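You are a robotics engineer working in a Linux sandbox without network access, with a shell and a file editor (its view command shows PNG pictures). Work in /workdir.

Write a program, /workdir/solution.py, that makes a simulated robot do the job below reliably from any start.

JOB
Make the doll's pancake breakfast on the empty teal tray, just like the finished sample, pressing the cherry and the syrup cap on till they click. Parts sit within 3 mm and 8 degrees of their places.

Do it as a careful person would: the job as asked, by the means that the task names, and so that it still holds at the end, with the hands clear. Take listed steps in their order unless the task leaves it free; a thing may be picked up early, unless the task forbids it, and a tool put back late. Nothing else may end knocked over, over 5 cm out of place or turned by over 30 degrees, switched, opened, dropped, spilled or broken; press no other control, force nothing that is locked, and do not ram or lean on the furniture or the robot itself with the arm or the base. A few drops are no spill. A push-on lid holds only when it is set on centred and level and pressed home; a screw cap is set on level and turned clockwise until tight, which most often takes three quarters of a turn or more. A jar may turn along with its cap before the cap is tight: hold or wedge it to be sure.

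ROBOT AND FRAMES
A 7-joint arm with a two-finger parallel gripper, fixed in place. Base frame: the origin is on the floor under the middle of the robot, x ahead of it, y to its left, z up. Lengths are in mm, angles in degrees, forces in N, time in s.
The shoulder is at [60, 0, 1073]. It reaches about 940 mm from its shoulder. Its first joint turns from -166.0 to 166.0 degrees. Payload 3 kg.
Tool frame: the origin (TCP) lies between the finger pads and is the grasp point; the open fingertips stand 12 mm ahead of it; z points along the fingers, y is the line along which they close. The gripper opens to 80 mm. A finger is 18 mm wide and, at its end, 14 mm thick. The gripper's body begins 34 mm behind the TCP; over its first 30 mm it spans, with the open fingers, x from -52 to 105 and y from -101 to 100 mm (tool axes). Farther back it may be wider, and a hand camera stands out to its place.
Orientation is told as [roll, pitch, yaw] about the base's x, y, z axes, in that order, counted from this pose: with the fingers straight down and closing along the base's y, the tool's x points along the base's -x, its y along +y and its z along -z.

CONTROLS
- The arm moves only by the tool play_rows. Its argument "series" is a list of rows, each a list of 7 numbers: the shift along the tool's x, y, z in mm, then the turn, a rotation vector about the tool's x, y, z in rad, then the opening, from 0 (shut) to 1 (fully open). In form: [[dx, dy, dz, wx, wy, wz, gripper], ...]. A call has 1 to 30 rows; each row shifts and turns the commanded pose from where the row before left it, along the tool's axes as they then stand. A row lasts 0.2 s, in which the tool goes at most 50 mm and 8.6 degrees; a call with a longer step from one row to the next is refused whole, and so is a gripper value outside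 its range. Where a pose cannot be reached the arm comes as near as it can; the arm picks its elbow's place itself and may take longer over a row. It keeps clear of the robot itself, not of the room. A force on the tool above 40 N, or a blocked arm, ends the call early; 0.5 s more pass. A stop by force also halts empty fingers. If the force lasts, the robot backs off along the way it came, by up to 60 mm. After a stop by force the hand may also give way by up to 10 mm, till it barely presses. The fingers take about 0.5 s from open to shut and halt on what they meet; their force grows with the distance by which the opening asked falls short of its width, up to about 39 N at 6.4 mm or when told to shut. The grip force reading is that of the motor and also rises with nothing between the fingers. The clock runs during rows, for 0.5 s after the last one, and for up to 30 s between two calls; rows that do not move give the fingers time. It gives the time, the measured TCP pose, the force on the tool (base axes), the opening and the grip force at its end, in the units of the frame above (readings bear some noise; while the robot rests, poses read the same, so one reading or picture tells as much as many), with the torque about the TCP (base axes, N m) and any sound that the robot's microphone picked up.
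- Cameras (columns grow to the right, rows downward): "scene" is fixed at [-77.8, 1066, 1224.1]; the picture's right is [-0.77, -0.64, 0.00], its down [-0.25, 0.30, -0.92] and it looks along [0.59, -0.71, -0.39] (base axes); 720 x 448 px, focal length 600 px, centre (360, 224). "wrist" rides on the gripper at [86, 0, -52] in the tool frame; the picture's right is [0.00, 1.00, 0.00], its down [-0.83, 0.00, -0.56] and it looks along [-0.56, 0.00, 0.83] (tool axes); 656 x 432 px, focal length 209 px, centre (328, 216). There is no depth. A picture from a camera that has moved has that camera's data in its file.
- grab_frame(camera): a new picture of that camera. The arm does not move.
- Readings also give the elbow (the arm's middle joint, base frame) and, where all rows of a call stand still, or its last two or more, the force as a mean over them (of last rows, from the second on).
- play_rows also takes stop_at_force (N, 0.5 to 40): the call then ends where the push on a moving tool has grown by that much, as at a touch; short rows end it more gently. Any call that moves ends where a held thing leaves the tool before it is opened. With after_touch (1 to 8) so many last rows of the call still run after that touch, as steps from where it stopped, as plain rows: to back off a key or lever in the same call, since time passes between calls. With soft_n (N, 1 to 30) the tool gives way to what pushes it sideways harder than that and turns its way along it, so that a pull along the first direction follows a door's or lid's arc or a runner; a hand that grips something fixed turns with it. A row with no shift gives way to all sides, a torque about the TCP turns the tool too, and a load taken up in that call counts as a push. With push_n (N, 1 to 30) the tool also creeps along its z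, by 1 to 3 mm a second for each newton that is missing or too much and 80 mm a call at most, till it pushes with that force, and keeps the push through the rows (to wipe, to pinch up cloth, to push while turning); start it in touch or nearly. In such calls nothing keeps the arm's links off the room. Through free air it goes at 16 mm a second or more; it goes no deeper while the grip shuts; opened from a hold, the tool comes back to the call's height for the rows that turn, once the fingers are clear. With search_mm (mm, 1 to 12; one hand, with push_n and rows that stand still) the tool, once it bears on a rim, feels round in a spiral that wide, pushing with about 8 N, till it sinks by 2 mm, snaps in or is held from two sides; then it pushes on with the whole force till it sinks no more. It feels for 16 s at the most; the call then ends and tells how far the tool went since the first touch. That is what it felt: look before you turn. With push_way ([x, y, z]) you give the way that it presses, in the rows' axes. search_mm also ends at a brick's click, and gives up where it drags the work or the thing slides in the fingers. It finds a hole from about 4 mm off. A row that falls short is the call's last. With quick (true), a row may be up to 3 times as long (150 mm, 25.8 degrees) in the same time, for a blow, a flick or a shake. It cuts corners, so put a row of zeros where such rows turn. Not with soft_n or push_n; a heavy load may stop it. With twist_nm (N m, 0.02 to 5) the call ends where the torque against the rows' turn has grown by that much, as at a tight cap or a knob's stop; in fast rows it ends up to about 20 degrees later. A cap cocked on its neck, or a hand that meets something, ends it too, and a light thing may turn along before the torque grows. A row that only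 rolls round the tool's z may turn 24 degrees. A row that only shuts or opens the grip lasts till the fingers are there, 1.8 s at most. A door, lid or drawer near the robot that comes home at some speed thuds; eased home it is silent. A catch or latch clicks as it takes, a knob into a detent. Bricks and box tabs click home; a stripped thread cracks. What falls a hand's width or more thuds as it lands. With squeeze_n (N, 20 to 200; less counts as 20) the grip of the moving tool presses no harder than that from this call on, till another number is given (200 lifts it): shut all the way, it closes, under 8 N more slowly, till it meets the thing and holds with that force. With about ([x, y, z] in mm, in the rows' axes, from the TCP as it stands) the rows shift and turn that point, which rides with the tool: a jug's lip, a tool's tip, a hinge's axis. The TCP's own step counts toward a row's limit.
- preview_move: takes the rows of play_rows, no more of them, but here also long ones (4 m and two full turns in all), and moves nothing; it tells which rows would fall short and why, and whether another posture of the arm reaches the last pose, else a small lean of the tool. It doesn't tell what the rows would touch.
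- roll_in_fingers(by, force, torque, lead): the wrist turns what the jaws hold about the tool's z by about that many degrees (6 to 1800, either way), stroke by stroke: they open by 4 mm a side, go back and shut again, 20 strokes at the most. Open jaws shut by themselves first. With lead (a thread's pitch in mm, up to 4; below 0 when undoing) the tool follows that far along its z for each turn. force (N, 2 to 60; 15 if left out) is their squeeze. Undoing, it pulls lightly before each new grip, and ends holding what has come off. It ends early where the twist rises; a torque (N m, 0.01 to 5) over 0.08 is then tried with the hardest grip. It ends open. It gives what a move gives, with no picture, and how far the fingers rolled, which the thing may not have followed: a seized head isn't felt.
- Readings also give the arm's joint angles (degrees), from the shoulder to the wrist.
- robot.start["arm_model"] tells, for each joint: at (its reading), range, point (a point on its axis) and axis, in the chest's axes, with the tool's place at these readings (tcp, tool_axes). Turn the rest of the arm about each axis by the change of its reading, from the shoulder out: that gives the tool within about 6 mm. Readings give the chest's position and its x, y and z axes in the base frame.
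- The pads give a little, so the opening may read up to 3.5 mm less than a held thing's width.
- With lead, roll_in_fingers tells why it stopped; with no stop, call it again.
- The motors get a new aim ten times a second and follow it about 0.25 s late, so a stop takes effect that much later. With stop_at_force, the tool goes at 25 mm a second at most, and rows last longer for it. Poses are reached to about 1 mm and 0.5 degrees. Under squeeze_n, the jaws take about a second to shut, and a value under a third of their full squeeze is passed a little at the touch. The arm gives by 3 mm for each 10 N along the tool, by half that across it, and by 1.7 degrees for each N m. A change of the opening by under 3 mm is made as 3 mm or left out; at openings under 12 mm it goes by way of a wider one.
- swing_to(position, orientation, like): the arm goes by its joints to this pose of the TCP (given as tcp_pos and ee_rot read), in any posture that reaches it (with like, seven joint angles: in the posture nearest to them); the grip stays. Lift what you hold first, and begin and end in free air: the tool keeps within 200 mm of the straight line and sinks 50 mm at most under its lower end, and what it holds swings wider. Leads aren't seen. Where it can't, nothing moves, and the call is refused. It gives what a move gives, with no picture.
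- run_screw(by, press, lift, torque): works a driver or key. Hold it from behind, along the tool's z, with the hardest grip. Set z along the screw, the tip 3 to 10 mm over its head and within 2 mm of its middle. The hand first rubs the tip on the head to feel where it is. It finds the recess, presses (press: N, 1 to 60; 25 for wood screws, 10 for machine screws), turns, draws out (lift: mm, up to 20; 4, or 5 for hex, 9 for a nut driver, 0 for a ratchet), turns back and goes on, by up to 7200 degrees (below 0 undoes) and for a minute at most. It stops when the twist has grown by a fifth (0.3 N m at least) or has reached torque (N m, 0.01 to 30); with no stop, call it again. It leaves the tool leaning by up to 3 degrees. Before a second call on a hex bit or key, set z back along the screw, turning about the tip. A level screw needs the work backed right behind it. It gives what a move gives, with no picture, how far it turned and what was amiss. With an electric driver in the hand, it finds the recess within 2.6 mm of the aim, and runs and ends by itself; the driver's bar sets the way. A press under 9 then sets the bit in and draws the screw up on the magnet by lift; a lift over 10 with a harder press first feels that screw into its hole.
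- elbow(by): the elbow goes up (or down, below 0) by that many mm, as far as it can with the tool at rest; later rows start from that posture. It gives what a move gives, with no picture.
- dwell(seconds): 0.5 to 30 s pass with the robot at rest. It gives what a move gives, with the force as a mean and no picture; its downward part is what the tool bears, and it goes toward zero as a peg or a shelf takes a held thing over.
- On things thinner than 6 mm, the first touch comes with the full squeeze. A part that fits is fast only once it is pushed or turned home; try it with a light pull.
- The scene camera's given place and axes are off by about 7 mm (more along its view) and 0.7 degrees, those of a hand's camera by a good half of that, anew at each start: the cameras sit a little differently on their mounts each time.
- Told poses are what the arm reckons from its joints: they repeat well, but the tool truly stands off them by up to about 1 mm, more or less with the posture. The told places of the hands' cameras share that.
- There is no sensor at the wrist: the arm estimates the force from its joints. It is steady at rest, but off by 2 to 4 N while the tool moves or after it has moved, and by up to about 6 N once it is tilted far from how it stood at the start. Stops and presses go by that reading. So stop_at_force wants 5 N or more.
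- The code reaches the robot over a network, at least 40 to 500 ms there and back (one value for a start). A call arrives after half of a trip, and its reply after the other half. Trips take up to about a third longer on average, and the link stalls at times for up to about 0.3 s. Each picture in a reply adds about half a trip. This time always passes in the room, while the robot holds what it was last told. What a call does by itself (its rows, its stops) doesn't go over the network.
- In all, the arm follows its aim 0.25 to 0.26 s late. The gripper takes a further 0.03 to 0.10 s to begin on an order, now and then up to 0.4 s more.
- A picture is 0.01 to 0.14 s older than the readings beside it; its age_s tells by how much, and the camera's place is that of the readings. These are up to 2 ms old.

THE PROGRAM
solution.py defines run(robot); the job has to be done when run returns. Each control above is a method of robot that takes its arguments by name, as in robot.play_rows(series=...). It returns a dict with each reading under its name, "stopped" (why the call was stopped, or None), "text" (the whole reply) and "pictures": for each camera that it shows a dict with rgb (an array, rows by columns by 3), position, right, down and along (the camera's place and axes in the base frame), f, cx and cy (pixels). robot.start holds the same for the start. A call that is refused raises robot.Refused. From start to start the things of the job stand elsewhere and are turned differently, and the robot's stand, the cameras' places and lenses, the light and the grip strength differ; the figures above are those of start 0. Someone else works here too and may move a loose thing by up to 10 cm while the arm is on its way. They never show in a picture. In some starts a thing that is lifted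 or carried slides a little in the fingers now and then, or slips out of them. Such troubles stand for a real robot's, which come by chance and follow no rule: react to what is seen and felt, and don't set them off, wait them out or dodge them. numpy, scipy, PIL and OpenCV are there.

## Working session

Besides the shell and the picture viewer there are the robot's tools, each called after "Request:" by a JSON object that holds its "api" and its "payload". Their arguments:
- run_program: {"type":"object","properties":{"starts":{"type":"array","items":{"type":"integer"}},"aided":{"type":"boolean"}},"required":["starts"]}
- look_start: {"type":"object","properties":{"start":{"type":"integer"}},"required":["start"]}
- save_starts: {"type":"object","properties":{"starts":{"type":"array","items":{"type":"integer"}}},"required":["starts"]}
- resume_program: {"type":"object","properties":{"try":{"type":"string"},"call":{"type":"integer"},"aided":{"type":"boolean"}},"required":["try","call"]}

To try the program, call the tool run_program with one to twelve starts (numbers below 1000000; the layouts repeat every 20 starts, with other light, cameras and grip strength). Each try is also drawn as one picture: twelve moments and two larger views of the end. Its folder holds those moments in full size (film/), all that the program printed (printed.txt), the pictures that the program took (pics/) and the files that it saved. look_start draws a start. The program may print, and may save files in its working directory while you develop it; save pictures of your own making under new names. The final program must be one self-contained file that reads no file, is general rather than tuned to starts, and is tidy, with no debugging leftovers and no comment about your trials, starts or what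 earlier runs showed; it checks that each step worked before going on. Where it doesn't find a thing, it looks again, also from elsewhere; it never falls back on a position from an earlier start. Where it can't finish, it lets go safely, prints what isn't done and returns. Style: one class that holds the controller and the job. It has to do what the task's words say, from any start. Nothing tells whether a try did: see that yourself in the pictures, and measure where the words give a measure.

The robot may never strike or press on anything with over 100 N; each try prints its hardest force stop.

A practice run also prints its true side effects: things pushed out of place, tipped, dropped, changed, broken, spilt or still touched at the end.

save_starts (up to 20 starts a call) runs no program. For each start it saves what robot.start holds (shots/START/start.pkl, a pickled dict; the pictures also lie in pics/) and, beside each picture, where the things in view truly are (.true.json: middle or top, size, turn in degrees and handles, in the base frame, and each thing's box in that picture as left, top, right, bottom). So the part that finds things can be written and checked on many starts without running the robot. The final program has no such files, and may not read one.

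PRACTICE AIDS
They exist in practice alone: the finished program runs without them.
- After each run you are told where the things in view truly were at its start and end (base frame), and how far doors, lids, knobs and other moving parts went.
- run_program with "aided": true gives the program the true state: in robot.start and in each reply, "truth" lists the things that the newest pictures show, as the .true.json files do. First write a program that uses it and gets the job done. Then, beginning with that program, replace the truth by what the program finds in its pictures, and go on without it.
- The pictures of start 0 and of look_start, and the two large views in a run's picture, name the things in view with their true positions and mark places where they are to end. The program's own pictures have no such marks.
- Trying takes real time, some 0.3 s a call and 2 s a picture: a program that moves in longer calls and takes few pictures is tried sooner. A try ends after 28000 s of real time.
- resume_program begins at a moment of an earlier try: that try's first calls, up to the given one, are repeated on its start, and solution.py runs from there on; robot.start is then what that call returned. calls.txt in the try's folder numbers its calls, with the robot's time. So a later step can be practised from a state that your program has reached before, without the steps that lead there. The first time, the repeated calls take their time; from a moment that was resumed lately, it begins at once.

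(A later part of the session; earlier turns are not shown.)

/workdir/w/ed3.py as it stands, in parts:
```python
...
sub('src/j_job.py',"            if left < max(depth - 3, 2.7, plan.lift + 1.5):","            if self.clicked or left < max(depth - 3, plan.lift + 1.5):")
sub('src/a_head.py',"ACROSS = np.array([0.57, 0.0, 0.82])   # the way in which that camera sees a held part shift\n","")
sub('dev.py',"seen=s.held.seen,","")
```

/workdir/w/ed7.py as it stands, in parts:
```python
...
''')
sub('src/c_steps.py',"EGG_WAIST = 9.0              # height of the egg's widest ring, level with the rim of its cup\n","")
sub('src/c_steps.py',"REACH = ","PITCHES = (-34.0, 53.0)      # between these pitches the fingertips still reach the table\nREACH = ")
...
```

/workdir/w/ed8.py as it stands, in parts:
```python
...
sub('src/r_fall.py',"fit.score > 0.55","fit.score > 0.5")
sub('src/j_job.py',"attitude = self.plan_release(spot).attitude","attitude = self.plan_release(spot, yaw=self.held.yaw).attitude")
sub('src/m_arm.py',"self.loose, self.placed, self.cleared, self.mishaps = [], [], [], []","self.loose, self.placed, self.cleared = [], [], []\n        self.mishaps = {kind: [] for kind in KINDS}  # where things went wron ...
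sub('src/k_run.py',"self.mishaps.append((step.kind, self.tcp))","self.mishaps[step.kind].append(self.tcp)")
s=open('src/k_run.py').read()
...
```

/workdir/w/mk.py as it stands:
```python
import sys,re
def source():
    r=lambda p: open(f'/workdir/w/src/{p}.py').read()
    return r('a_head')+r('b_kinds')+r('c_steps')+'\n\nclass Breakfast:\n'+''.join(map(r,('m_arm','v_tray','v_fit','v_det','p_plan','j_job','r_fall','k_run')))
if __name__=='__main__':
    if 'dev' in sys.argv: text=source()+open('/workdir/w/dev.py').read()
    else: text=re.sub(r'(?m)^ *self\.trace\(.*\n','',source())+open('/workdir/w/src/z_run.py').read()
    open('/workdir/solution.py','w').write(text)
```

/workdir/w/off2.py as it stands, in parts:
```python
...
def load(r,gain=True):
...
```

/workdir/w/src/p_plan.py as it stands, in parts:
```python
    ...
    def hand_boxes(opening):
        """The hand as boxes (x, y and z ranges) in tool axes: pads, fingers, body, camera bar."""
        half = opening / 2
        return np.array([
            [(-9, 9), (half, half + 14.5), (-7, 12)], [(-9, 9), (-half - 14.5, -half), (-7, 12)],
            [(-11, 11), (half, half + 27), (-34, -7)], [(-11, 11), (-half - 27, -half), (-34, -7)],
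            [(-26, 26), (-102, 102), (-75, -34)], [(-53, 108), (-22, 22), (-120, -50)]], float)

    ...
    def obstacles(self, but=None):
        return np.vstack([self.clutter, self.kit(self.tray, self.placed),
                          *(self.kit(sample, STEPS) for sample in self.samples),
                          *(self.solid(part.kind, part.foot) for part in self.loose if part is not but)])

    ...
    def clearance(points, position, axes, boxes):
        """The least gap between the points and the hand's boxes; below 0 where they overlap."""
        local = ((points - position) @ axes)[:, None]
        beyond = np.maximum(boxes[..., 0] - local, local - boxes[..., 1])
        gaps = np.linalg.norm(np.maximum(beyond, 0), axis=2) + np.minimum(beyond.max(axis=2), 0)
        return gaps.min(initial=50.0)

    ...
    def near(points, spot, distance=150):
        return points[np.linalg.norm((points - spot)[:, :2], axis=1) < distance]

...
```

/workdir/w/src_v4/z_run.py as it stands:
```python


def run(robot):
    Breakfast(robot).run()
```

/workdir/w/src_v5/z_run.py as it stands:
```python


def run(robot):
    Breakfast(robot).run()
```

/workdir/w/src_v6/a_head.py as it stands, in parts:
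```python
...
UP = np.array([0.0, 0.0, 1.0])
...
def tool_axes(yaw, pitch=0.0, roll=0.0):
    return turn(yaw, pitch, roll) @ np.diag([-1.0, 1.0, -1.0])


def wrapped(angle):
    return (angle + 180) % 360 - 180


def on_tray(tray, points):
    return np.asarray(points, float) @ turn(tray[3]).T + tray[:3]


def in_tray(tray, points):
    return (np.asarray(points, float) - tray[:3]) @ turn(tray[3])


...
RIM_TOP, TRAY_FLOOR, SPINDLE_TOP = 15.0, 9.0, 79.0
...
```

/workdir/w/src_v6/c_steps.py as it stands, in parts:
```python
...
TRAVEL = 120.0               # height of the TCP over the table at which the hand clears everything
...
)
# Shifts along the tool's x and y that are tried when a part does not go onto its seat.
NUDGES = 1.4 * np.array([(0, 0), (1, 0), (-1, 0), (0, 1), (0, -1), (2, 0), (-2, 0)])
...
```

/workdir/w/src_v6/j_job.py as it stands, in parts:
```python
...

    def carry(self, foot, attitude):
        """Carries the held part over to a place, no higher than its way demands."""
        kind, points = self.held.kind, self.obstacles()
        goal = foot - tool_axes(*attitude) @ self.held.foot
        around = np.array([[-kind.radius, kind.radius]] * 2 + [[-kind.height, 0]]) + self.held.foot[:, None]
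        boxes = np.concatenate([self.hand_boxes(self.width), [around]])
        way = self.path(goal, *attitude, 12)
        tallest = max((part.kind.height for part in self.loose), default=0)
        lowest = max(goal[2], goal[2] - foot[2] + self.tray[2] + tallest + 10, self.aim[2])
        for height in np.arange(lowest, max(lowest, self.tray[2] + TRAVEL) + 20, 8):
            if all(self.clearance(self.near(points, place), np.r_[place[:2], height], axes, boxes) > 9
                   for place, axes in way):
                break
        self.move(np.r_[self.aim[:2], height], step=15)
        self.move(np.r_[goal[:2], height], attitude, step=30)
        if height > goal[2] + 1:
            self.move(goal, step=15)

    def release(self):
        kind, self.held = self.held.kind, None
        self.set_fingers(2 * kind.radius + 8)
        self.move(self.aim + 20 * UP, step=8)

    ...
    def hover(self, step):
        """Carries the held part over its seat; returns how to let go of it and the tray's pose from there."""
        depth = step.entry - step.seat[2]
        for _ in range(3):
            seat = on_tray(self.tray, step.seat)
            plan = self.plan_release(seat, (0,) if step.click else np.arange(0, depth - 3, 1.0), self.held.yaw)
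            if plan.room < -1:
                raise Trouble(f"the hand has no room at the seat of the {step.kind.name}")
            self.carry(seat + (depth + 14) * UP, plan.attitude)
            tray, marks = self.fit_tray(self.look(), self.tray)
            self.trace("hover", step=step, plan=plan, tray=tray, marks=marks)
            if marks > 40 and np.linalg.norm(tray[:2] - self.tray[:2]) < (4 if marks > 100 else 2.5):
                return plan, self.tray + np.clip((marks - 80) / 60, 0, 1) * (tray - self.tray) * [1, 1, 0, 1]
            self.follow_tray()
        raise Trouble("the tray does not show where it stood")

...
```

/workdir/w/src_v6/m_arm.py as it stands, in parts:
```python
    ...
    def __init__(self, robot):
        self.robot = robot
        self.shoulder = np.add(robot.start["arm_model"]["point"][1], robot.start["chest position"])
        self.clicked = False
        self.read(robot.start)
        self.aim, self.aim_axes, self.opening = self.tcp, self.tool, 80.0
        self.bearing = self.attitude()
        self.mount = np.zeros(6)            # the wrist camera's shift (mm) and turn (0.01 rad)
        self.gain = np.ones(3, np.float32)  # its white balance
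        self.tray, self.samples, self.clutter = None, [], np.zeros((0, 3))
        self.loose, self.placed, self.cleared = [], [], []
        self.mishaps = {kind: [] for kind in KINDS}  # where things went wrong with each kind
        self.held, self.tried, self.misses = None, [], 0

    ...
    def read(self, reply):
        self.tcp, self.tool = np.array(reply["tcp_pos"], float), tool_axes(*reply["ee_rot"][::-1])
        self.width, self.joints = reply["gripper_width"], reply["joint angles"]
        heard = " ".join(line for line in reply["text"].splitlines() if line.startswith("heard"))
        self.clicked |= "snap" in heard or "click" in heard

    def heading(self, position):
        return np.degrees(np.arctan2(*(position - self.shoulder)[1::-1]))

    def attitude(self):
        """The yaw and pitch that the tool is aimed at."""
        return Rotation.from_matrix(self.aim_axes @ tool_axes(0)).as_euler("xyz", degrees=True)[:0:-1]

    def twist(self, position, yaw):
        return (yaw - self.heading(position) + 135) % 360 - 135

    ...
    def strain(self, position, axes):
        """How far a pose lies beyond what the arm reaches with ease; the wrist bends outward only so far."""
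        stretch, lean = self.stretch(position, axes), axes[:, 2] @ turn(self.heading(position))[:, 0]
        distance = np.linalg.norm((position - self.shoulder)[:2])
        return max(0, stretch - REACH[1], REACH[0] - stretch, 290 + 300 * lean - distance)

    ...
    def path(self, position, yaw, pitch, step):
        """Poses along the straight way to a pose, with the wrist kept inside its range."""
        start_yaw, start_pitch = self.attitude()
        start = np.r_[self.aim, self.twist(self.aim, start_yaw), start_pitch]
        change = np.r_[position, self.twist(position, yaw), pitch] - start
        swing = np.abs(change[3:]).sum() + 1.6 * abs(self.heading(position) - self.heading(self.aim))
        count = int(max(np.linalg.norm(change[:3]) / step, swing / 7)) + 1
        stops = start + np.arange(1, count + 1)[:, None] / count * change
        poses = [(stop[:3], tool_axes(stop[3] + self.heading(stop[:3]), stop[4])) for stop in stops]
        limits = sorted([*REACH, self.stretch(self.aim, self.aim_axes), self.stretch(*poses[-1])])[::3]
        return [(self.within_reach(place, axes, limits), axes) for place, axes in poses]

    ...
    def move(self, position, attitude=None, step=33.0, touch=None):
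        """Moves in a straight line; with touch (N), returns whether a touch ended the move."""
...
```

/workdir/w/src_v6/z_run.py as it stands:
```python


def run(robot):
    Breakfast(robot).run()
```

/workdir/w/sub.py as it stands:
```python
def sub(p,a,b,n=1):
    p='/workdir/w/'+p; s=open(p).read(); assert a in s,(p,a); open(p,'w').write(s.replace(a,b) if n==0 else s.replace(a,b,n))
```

```bash
cd /workdir/runs; for d in 017_start101 017_start122 017_start206 017_start269 021_start206 023_start2063 031_start3159 038_start3159 038_start5094 043_start6000; do echo "== $d"; n=$(grep -n "slipped" $d/trace.txt | head -1 | sed 's/.*\[\([0-9]*\) p.*/\1/'); grep "tray pose" $d/trace.txt | cut -c1-70; awk -v n=$n '$1>=n-3 && $1<=n' $d/moves.txt | cut -c1-250; done
```

```text
== 017_start101
[16 p8 t33] tray pose=[416.5,544.3,760.5,315.0] mount=[2.8,0.5,0.6,0.3
215 30 6.0 456.4 [376.6, 585.2, 848.6] [0.0, 0.0, 126.3] [-0.2, 0.0, 1.7] 45.5 2.9 q 11.7  stopped in row 10: the force on the tool changed by as much as was asked; the commanded pose now lies on the row's line, as far along as the tool got  [] | lar
216 29 6.0 458.4 [376.5, 585.1, 846.9] [0.0, 0.0, 126.3] [0.0, -0.3, 0.8] 45.5 2.9 q 11.8  stopped in row 5: the force on the tool changed by as much as was asked; the commanded pose now lies on the row's line, as far along as the tool got  [] | larg
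217 28 6.0 460.3 [376.6, 585.3, 845.3] [0.0, 0.0, 126.3] [0.0, 0.8, 0.9] 45.5 3.1 q 11.8  stopped in row 5: the force on the tool changed by as much as was asked; the commanded pose now lies on the row's line, as far along as the tool got  [] | large
218 27 6.0 462.5 [376.9, 585.5, 837.2] [-0.1, 0.0, 126.3] [-0.5, 0.5, 0.7] 45.2 0.1 q 11.6  stopped in row 7: the held thing left the tool; the commanded pose is now the measured one  [] | large pancake [-37.0,12.5,59.2] tilt 177 yaw -70.0
== 017_start122
[16 p8 t28] tray pose=[488.0,331.8,760.1,315.0] mount=[-0.0,0.9,-9.1,0
208 4 None 377.0 [447.8, 370.0, 857.5] [0.0, 0.2, 123.5] [-0.8, -2.0, 0.9] 46.2 3.4 q 4.7  None  [] | large pancake [0.1,-0.2,8.5] tilt 0 yaw -61.0
209 30 6.0 381.9 [448.9, 370.0, 826.1] [-0.2, 0.2, 123.5] [2.3, -0.5, 2.7] 45.4 1.5 q 4.5  stopped in row 22: the held thing left the tool; the commanded pose is now the measured one  [] | large pancake [-0.8,-0.6,2.1] tilt 11 yaw -65.0
210 14 6.0 385.3 [448.2, 370.8, 808.2] [-0.1, 0.2, 123.5] [1.5, -1.0, 1.9] 45.6 0.8 q 4.3  None  [] | large pancake [0.3,-0.8,-1.8] tilt 11 yaw -68.0
== 017_start206
[16 p8 t29] tray pose=[577.0,469.9,760.5,315.1] mount=[3.5,0.3,-0.7,0.
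316 3 None 573.8 [878.6, 242.6, 775.9] [0.1, 40.0, 161.7] [0.3, 0.3, -0.3] 30.0 0.6 q -5.1  stopped in row 3: the held thing left the tool; the commanded pose is now the measured one  [] 
317 3 None 574.8 [878.6, 242.3, 776.1] [0.1, 40.0, 161.7] [0.5, 0.3, -0.4] 29.6 2.8 q -5.1  stopped in row 3: the held thing left the tool; the commanded pose is now the measured one  [] 
319 8 None 576.4 [878.5, 242.1, 794.3] [0.2, 40.0, 161.7] [1.1, 0.8, 0.6] 29.5 0.0 q -4.8  stopped in row 2: the held thing left the tool; the commanded pose is now the measured one  [] | small pancake [-19.3,-1.1,23.3] tilt 0 yaw 37.0
== 017_start269
[16 p8 t30] tray pose=[487.8,403.0,760.5,314.9] mount=[-3.9,2.5,2.9,0.
268 2 None 537.1 [615.9, 254.8, 773.2] [0.1, -0.1, 69.6] [0.3, 0.8, 1.0] 54.4 0.1 q -7.7  None  [] 
269 3 None 539.3 [615.9, 254.9, 773.2] [0.1, -0.1, 69.6] [0.2, 0.8, 1.0] 38.5 4.3 q -7.7  None  [] 
271 8 None 542.0 [614.5, 254.2, 849.5] [-0.1, -0.2, 69.5] [-0.7, -1.3, 0.6] 37.4 0.1 q -8.9  stopped in row 6: the held thing left the tool; the commanded pose is now the measured one  [] | medium pancake [1.2,-0.7,79.5] tilt 0 yaw 43.0
== 021_start206
[16 p8 t28] tray pose=[577.0,469.9,760.7,315.2] mount=[3.4,0.4,-0.9,0.
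176 7 6.0 341.0 [482.1, 284.0, 784.2] [0.0, 0.2, 79.2] [1.4, -0.1, 1.2] 27.3 0.0 q -3.2  None  [] 
177 3 None 343.4 [482.2, 284.6, 786.7] [0.1, -0.3, 79.2] [0.4, 0.9, 5.0] 11.3 19.2 q -2.6  None  [] 
179 4 None 345.1 [482.5, 283.8, 813.8] [0.0, -0.4, 79.2] [0.5, 0.0, 0.4] 0.0 30.7 q -2.8  stopped in row 3: the held thing left the tool; the commanded pose is now the measured one  [] | egg [-0.4,2.7,42.8] tilt 0 yaw 108.0
== 023_start2063
[16 p8 t29] tray pose=[419.0,477.6,759.8,313.6] mount=[1.8,-2.2,1.4,0.
216 3 None 450.4 [715.6, 123.8, 780.2] [0.0, -0.2, 55.6] [-0.4, -0.9, 0.6] 14.0 21.0 q -9.6  None  [] 
218 4 None 452.6 [716.0, 123.8, 822.9] [0.0, -0.1, 55.6] [-0.5, -0.6, 1.8] 14.0 20.8 q -10.2  None  [] | egg [0.7,-0.5,8.9] tilt 1 yaw -124.0
219 29 None 455.4 [622.7, 238.4, 823.8] [0.0, -0.1, 21.5] [-1.7, 1.1, 2.1] 0.0 16.2 q -16.6  stopped in row 11: the held thing left the tool; the commanded pose is now the measured one  [] | egg [10.6,84.3,47.8] tilt 88 yaw -150.0
== 031_start3159
[16 p8 t24] tray pose=[452.2,297.2,760.6,314.7] mount=[-4.4,-0.9,-1.1,
126 7 6.0 253.3 [617.0, 312.1, 784.0] [0.1, 0.1, 74.7] [0.6, -1.0, -0.3] 33.9 0.1 q -12.4  None  [] 
127 3 None 254.7 [617.0, 312.1, 784.3] [0.1, 0.1, 74.2] [1.5, -1.4, 1.0] 23.1 22.6 q -12.5  None  [] 
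128 4 None 256.1 [616.7, 312.6, 815.3] [0.1, 0.1, 74.2] [0.0, 0.5, -0.1] 23.1 21.9 q -14.7  None  [] | tumbler [-0.5,-0.2,7.3] tilt 1 yaw 144.0
129 14 None 257.7 [585.6, 294.0, 816.5] [-0.1, -0.4, 37.2] [1.8, 0.4, 0.5] 0.0 17.6 q -21.2  stopped in row 6: the held thing left the tool; the commanded pose is now the measured one  [] | tumbler [-12.6,28.0,44.5] tilt 88 yaw -150.0
== 038_start3159
[16 p8 t24] tray pose=[452.2,297.2,761.0,314.8] mount=[-4.4,-0.6,-1.5,
329 6 6.0 555.8 [565.6, -30.3, 774.1] [0.0, -0.1, 41.7] [1.0, 0.4, 1.8] 45.6 0.1 q -23.9  None  [] 
330 3 None 557.1 [565.6, -30.3, 774.2] [0.0, -0.1, 41.7] [0.9, 0.4, 1.8] 24.6 21.8 q -23.9  None  [] 
331 8 None 559.3 [565.1, -29.5, 866.5] [0.1, -0.1, 41.7] [-1.1, -0.3, -0.5] 24.3 22.2 q -34.5  None  [] | small pancake [-1.0,-0.2,13.5] tilt 0 yaw 58.0
332 17 None 562.5 [436.9, 281.3, 866.2] [0.2, 0.3, 111.2] [1.3, 0.9, 1.6] 0.0 13.0 q -16.7  stopped in row 14: the held thing left the tool; the commanded pose is now the measured one  [] | small pancake [36.1,-2.3,81.4] tilt 44 yaw 129.0
== 038_start5094
[16 p8 t27] tray pose=[537.7,70.3,760.6,268.0] mount=[-1.7,3.3,-1.4,-0
262 7 6.0 465.6 [498.4, 258.6, 773.9] [0.2, 0.0, 75.4] [-0.8, 1.2, 3.1] 61.9 0.2 q 1.9  None  [] 
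263 3 None 467.4 [498.5, 258.8, 774.3] [-0.2, 0.1, 75.7] [-3.0, -1.0, 10.9] 39.4 19.0 q 1.5  None  [] 
264 8 None 470.1 [498.1, 258.4, 867.2] [-0.2, 0.1, 75.7] [0.0, 0.2, 0.3] 36.0 20.2 q 2.9  None  [] | large pancake [1.4,-0.2,10.2] tilt 1 yaw -88.0
265 8 None 472.1 [532.6, 149.7, 867.4] [0.0, -0.3, 79.0] [0.9, 1.0, 1.5] 16.7 0.3 q 0.1  stopped in row 6: the held thing left the tool; the commanded pose is now the measured one  [] | large pancake [-10.6,28.2,89.5] tilt 3 yaw -41.0
== 043_start6000
[16 p8 t24] tray pose=[558.5,474.3,760.6,315.2] mount=[0.2,5.9,-1.2,0.
358 7 6.0 623.8 [430.4, 390.1, 772.7] [0.0, 0.0, 91.3] [-1.3, -1.2, 0.6] 37.0 0.0 q -2.7  None  [] 
359 3 None 625.8 [430.4, 390.1, 772.7] [0.0, 0.0, 91.3] [-1.4, -1.1, 0.4] 17.8 21.6 q -2.7  None  [] 
360 8 None 628.1 [430.6, 390.0, 865.1] [0.0, 0.0, 91.3] [0.6, -1.0, -0.7] 17.8 21.2 q -3.0  None  [] | cream [0.0,-0.4,7.1] tilt 0 yaw 101.0
361 7 None 629.1 [468.7, 442.5, 865.8] [0.1, 0.1, 107.2] [-0.4, -1.6, 0.2] 0.0 5.2 q -1.6  stopped in row 3: the held thing left the tool; the commanded pose is now the measured one  [] | cream [32.7,17.0,100.9] tilt 180 yaw 58.0
```

```bash
cd /workdir/w; cat jumps.py; python jumps.py 043 2>&1 | tail -30; python jumps.py 038 2>&1 | tail -30
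```

```text
import glob,re,numpy as np,sys
for f in sorted(sum((glob.glob(f'/workdir/runs/{p}_*/moves.txt') for p in sys.argv[1:]),[])):
    prev=None
    for l in open(f):
        m=re.search(r'\| (.*?) \[(.*?)\] tilt (\d+)',l)
        if not m: prev=None; continue
        p=np.array(eval(m.group(2))); w=l.split()
        if prev is not None and prev[0]==m.group(1) and w[2]=='None' and (np.abs(p-prev[1]).max()>1.9 or abs(int(m.group(3))-prev[2])>3) and np.abs(prev[1][:2]).max()<8:
            print(f.split('/')[3],w[0],'rows',w[1],m.group(1),prev[1],prev[2],'->',p,m.group(3))
        prev=(m.group(1),p,int(m.group(3)))
043_start6000 361 rows 7 cream [ 0.  -0.4  7.1] 0 -> [ 32.7  17.  100.9] 180
043_start6002 136 rows 21 strawberry [ 0.2 -0.2  1.8] 0 -> [ 0.6 -0.5  5. ] 0
043_start6002 389 rows 13 cherry [-0.2  0.7  4.9] 0 -> [-0.3  0.1  4.7] 6
043_start6006 99 rows 15 strawberry [-3.   0.8  3.8] 0 -> [-1.7 -1.3  3.8] 0
043_start6006 140 rows 26 strawberry [-0.8  1.5  1.8] 0 -> [ 1.3 -0.2  2.9] 0
043_start6006 182 rows 19 egg [-1.1  0.7  9.3] 0 -> [ 0.9 -0.3  9.2] 0
043_start6007 162 rows 24 strawberry [0.7 0.8 4. ] 0 -> [ 0.6 -1.1  3.7] 0
043_start6011 124 rows 23 strawberry [1.1 1.  2.7] 0 -> [ 0.3 -1.4  2.9] 0
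043_start6011 150 rows 16 strawberry [0.5 1.2 2.5] 0 -> [ 0.4 -1.1  2. ] 0
043_start6011 212 rows 25 egg [0.2 0.9 8.5] 1 -> [ 2.  -1.1  9.2] 1
043_start6017 139 rows 22 strawberry [ 0.2 -1.1  2.3] 0 -> [-0.9  1.2  2.7] 0
043_start6017 179 rows 25 egg [ 1.1 -0.8  8.5] 2 -> [-1.   0.   8.8] 2
038_start3159 183 rows 23 egg [ 0.9 -0.5  9.6] 2 -> [-0.2  0.4 13.9] 7
038_start3159 332 rows 17 small pancake [-1.  -0.2 13.5] 0 -> [36.1 -2.3 81.4] 44
038_start5094 110 rows 24 tumbler [ 0.4 -0.   7.2] 1 -> [ 0.2 -0.  16.6] 1
038_start5094 265 rows 8 large pancake [ 1.4 -0.2 10.2] 1 -> [-10.6  28.2  89.5] 3
038_start5136 198 rows 25 strawberry [-1.   0.   2.3] 0 -> [1.1 0.2 3.1] 0
```

```bash
cd /workdir/runs; for d in 043_start6000 043_start6003 043_start6006 043_start6009 043_start6011 043_start6017 038_start5094; do grep "survey" $d/trace.txt | head -1 | cut -c1-700; done; ls 043_start6000/pics | head
```

```text
[40 p18 t64] survey cpu=29.17 n=16 samples=([-331.0,20.7,0.5]) clutter=24 loose=((small pa,0.90,[164,13]),(large pa,0.90,[-170,75]),(large pa,0.89,[180,-82]),(syrup ca,0.87,[262,-46]),(egg cup,0.86,[256,-88]),(medium p,0.82,[290,73]),(medium p,0.82,[-140,-120]),(small pa,0.82,[71,-171]),(cream,0.76,[-31,-149]),(strawber,0.75,[388,-101]),(egg,0.75,[192,-146]),(tumbler,0.74,[399,32]),(strawber,0.67,[-139,-13]),(syrup bo,0.67,[76,-109]),(cherry,0.57,[-202,-150]),(strawber,0.56,[-80,-139]))
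[40 p18 t78] survey cpu=41.35 n=16 samples=([-345.2,-49.5,3.8]) clutter=60 loose=((medium p,1.00,[238,-7]),(small pa,0.98,[335,72]),(large pa,0.97,[-168,-26]),(small pa,0.95,[173,-44]),(large pa,0.94,[132,-121]),(egg,0.92,[461,-30]),(cream,0.89,[67,-158]),(syrup ca,0.87,[271,-135]),(egg cup,0.84,[344,-122]),(medium p,0.83,[-54,-160]),(syrup bo,0.83,[313,14]),(cherry,0.81,[-11,-106]),(strawber,0.77,[173,24]),(strawber,0.75,[-152,50]),(strawber,0.72,[-140,-172]),(tumbler,0.65,[230,-117]))
[40 p18 t73] survey cpu=43.50 n=16 samples=([-349.7,-85.8,5.9]) clutter=45 loose=((large pa,0.98,[322,-81]),(small pa,0.97,[173,-15]),(large pa,0.97,[-174,-52]),(egg,0.92,[64,-199]),(medium p,0.92,[269,-3]),(medium p,0.89,[-71,-158]),(syrup ca,0.88,[136,-78]),(small pa,0.85,[374,51]),(cherry,0.85,[-184,27]),(cream,0.80,[28,-114]),(egg cup,0.79,[110,-170]),(tumbler,0.77,[431,19]),(syrup bo,0.77,[314,-142]),(strawber,0.70,[-139,45]),(strawber,0.69,[246,-98]),(strawber,0.68,[173,-82]))
[40 p18 t82] survey cpu=36.03 n=16 samples=([-323.9,1.2,-9.4]) clutter=107 loose=((large pa,1.00,[398,59]),(medium p,1.00,[6,-166]),(small pa,1.00,[421,-91]),(syrup ca,0.99,[74,-146]),(small pa,0.98,[125,-145]),(medium p,0.98,[196,-15]),(large pa,0.95,[-152,-114]),(egg cup,0.95,[286,-136]),(cream,0.93,[-70,-124]),(syrup bo,0.81,[242,47]),(egg,0.78,[315,-70]),(tumbler,0.74,[222,-75]),(strawber,0.71,[46,-106]),(strawber,0.70,[186,-113]),(strawber,0.68,[246,-19]),(cherry,0.67,[-300,-130]))
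[40 p18 t75] survey cpu=43.19 n=16 samples=([-342.4,9.1,4.0]) clutter=59 loose=((medium p,1.00,[400,-99]),(cream,1.00,[111,-169]),(syrup ca,0.99,[371,38]),(large pa,0.98,[273,-90]),(small pa,0.95,[158,-32]),(large pa,0.94,[-154,73]),(medium p,0.92,[-164,-146]),(small pa,0.90,[173,33]),(egg cup,0.83,[335,-60]),(cherry,0.81,[-90,-125]),(strawber,0.79,[153,-100]),(egg,0.77,[238,-30]),(strawber,0.72,[-22,-132]),(strawber,0.71,[33,-95]),(syrup bo,0.67,[316,-152]),(tumbler,0.63,[256,51]))
[40 p18 t67] survey cpu=42.17 n=16 samples=([-337.4,-1.6,11.6]) clutter=207 loose=((small pa,1.00,[434,-60]),(small pa,0.99,[256,-146]),(cream,0.96,[-14,-174]),(large pa,0.96,[320,40]),(medium p,0.93,[-151,-136]),(large pa,0.91,[-79,-136]),(syrup ca,0.87,[160,-53]),(medium p,0.84,[435,49]),(cherry,0.81,[-146,-74]),(egg,0.80,[354,-49]),(egg cup,0.79,[313,-96]),(strawber,0.76,[168,-120]),(syrup bo,0.72,[267,-55]),(tumbler,0.69,[235,18]),(strawber,0.62,[62,-106]),(strawber,0.58,[107,-95]))
[40 p18 t67] survey cpu=22.83 n=16 samples=([-359.4,0.4,2.1]) clutter=68 loose=((cream,0.99,[-112,-115]),(medium p,0.99,[-131,-200]),(small pa,0.98,[306,26]),(large pa,0.96,[284,-139]),(syrup ca,0.93,[140,22]),(egg cup,0.89,[380,-56]),(cherry,0.88,[-349,-182]),(large pa,0.87,[-187,-46]),(medium p,0.86,[201,4]),(small pa,0.85,[94,-106]),(strawber,0.79,[-49,-164]),(syrup bo,0.78,[190,-84]),(strawber,0.78,[269,-66]),(egg,0.74,[-20,-109]),(strawber,0.69,[-172,-131]),(tumbler,0.64,[137,-164]))
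000_scene.json
000_scene.png
000_wrist.json
000_wrist.png
002_wrist.json
002_wrist.png
004_wrist.json
004_wrist.png
007_wrist.json
007_wrist.png
```

View /workdir/start0/pics/000_scene.png

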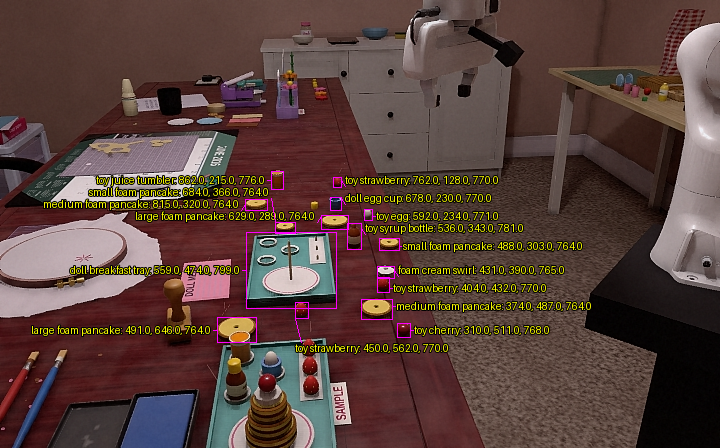

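```bash
cd /workdir/w; cat > u26.py <<'E'
import glob,pickle,numpy as np,sys
for f in sorted(sum((glob.glob(f'/workdir/runs/{p}_*/log.pkl') for p in sys.argv[1:]),[])):
    L=pickle.load(open(f,'rb')); last=None; out=[]
    for v in L['views']:
        t=[t for t in v['truth'] if 'tray' in t['name']]
        if not t: continue
        c=np.array(t[0]['centre'][:2])
        if last is not None and np.linalg.norm(c-last)>4: out.append((v['n'],np.round(c-last).tolist(),v['held'] and v['held']['kind']))
        last=c
    if out: print(f.split('/')[3],out)
E
python u26.py 021 023 026 031 038 043
```

```text
043_start6001 [(6, [30.0, -7.0], None)]
043_start6007 [(6, [39.0, -38.0], None)]
```

```bash
cd /workdir/w; cp src_v6/p_plan.py src/p_plan.py; cat > ed9.py <<'E'
from sub import sub
sub('src/a_head.py','''def wrapped(angle):''','''def tool_angles(axes):
    """The yaw, pitch and roll of these tool axes."""
    return Rotation.from_matrix(axes @ tool_axes(0)).as_euler("xyz", degrees=True)[::-1]


def wrapped(angle):''')
sub('src/m_arm.py','''        self.bearing = self.attitude()
''','''        self.bearing = tool_angles(self.tool)[:2]  # the yaw and pitch that moves keep to
''')
sub('src/m_arm.py','''    def attitude(self):
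        """The yaw and pitch that the tool is aimed at."""
        return Rotation.from_matrix(self.aim_axes @ tool_axes(0)).as_euler("xyz", degrees=True)[:0:-1]

''','')
sub('src/m_arm.py','''        start_yaw, start_pitch = self.attitude()
        start = np.r_[self.aim, self.twist(self.aim, start_yaw), start_pitch]
        change = np.r_[position, self.twist(position, yaw), pitch] - start
''','''        start_yaw, *tilts = tool_angles(self.aim_axes)
        start = np.r_[self.aim, self.twist(self.aim, start_yaw), tilts]
        change = np.r_[position, self.twist(position, yaw), pitch, 0] - start
''')
sub('src/m_arm.py','''self.heading(stop[:3]), stop[4])) for stop in stops]''','''self.heading(stop[:3]), *stop[4:])) for stop in stops]''')
sub('src/k_run.py','''self.bearing = self.attitude()''','''self.bearing = tool_angles(self.aim_axes)[:2]''')
s=open('src/j_job.py').read()
a=s.index('    def carry(self, foot, attitude):'); b=s.index('    def release(self):')
s=s[:a]+'''    def ferry(self, goal, attitude):
        """Takes the held part to a goal of the TCP or above it, climbing only where the way demands it."""
        kind, points = self.held.kind, self.obstacles()
        around = np.array([[-kind.radius, kind.radius]] * 2 + [[-kind.height, 0]]) + self.held.foot[:, None]
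        boxes = np.concatenate([self.hand_boxes(self.width), [around]])
        way = [(place, axes, self.near(points, place)) for place, axes in self.path(goal, *attitude, 12)]
        tallest = max([RIM_TOP + 1] + [part.kind.height for part in self.loose])
        lowest = max(self.aim[2], self.tray[2] + tallest + 10 - tool_axes(*attitude)[2] @ self.held.foot)

        def free_run(height):
            """How many poses of the way follow one another in the clear at a height."""
            return next((count for count, (place, axes, others) in enumerate(way)
                         if self.clearance(others, np.r_[place[:2], height], axes, boxes) < 9), len(way))

        high = max(lowest, goal[2])
        while free_run(high) < len(way) and high < self.tray[2] + TRAVEL + 12:
            high += 8
        stages = [(height, free_run(height) - 2) for height in np.arange(lowest, high - 15, 8)]
        low, count = max(stages, key=lambda stage: (high - stage[0]) * stage[1], default=(high, 0))
        if count > 2:
            place, axes, _ = way[count]
            self.move(np.r_[self.aim[:2], low], step=15)
            self.move(np.r_[place[:2], low], tool_angles(axes)[:2], step=30)
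            return self.ferry(goal, attitude)
        if high > self.aim[2] + 1:
            self.move(np.r_[self.aim[:2], high], step=15)
        self.move(np.r_[goal[:2], high], attitude, step=30)

    def carry(self, foot, attitude):
        """Carries the held part's foot to a place."""
        goal = foot - tool_axes(*attitude) @ self.held.foot
        self.ferry(goal, attitude)
        if self.aim[2] > goal[2] + 1:
            self.move(goal, step=15)

    def skirt(self, twist):
        """Takes the held part round the tray to the plate's side, so that it passes over no placed part."""
        for u, v in SKIRT:
            spot = on_tray(self.tray, (u, v, 40))
            attitude = (self.heading(spot) + twist, self.held.pitch)
            if in_tray(self.tray, self.aim)[0] > u + 20 and not self.strain(spot, tool_axes(*attitude)):
                self.ferry(spot, attitude)

'''+s[b:]
open('src/j_job.py','w').write(s)
sub('src/j_job.py','''            self.carry(seat + (depth + 14) * UP, plan.attitude)
''','''            if step.entry == SPINDLE_TOP:
                self.skirt(self.twist(seat, plan.attitude[0]))
            self.carry(seat + (depth + 14) * UP, plan.attitude)
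''')
sub('src/c_steps.py','''# Shifts along''','''# Spots (u, v) by way of which parts go round the tray to the spindle.
SKIRT = ((150, -105), (-55, -105))
# Shifts along''')
E
python ed9.py; grep -n "attitude()" src/*.py dev.py; cat sub.py
```

```text
def sub(p,a,b,n=1):
    p='/workdir/w/'+p; s=open(p).read(); assert a in s,(p,a); open(p,'w').write(s.replace(a,b) if n==0 else s.replace(a,b,n))
```

```bash
cd /workdir/w; python mk.py dev; python -m py_compile /workdir/solution.py && echo ok
```

```text
ok
```

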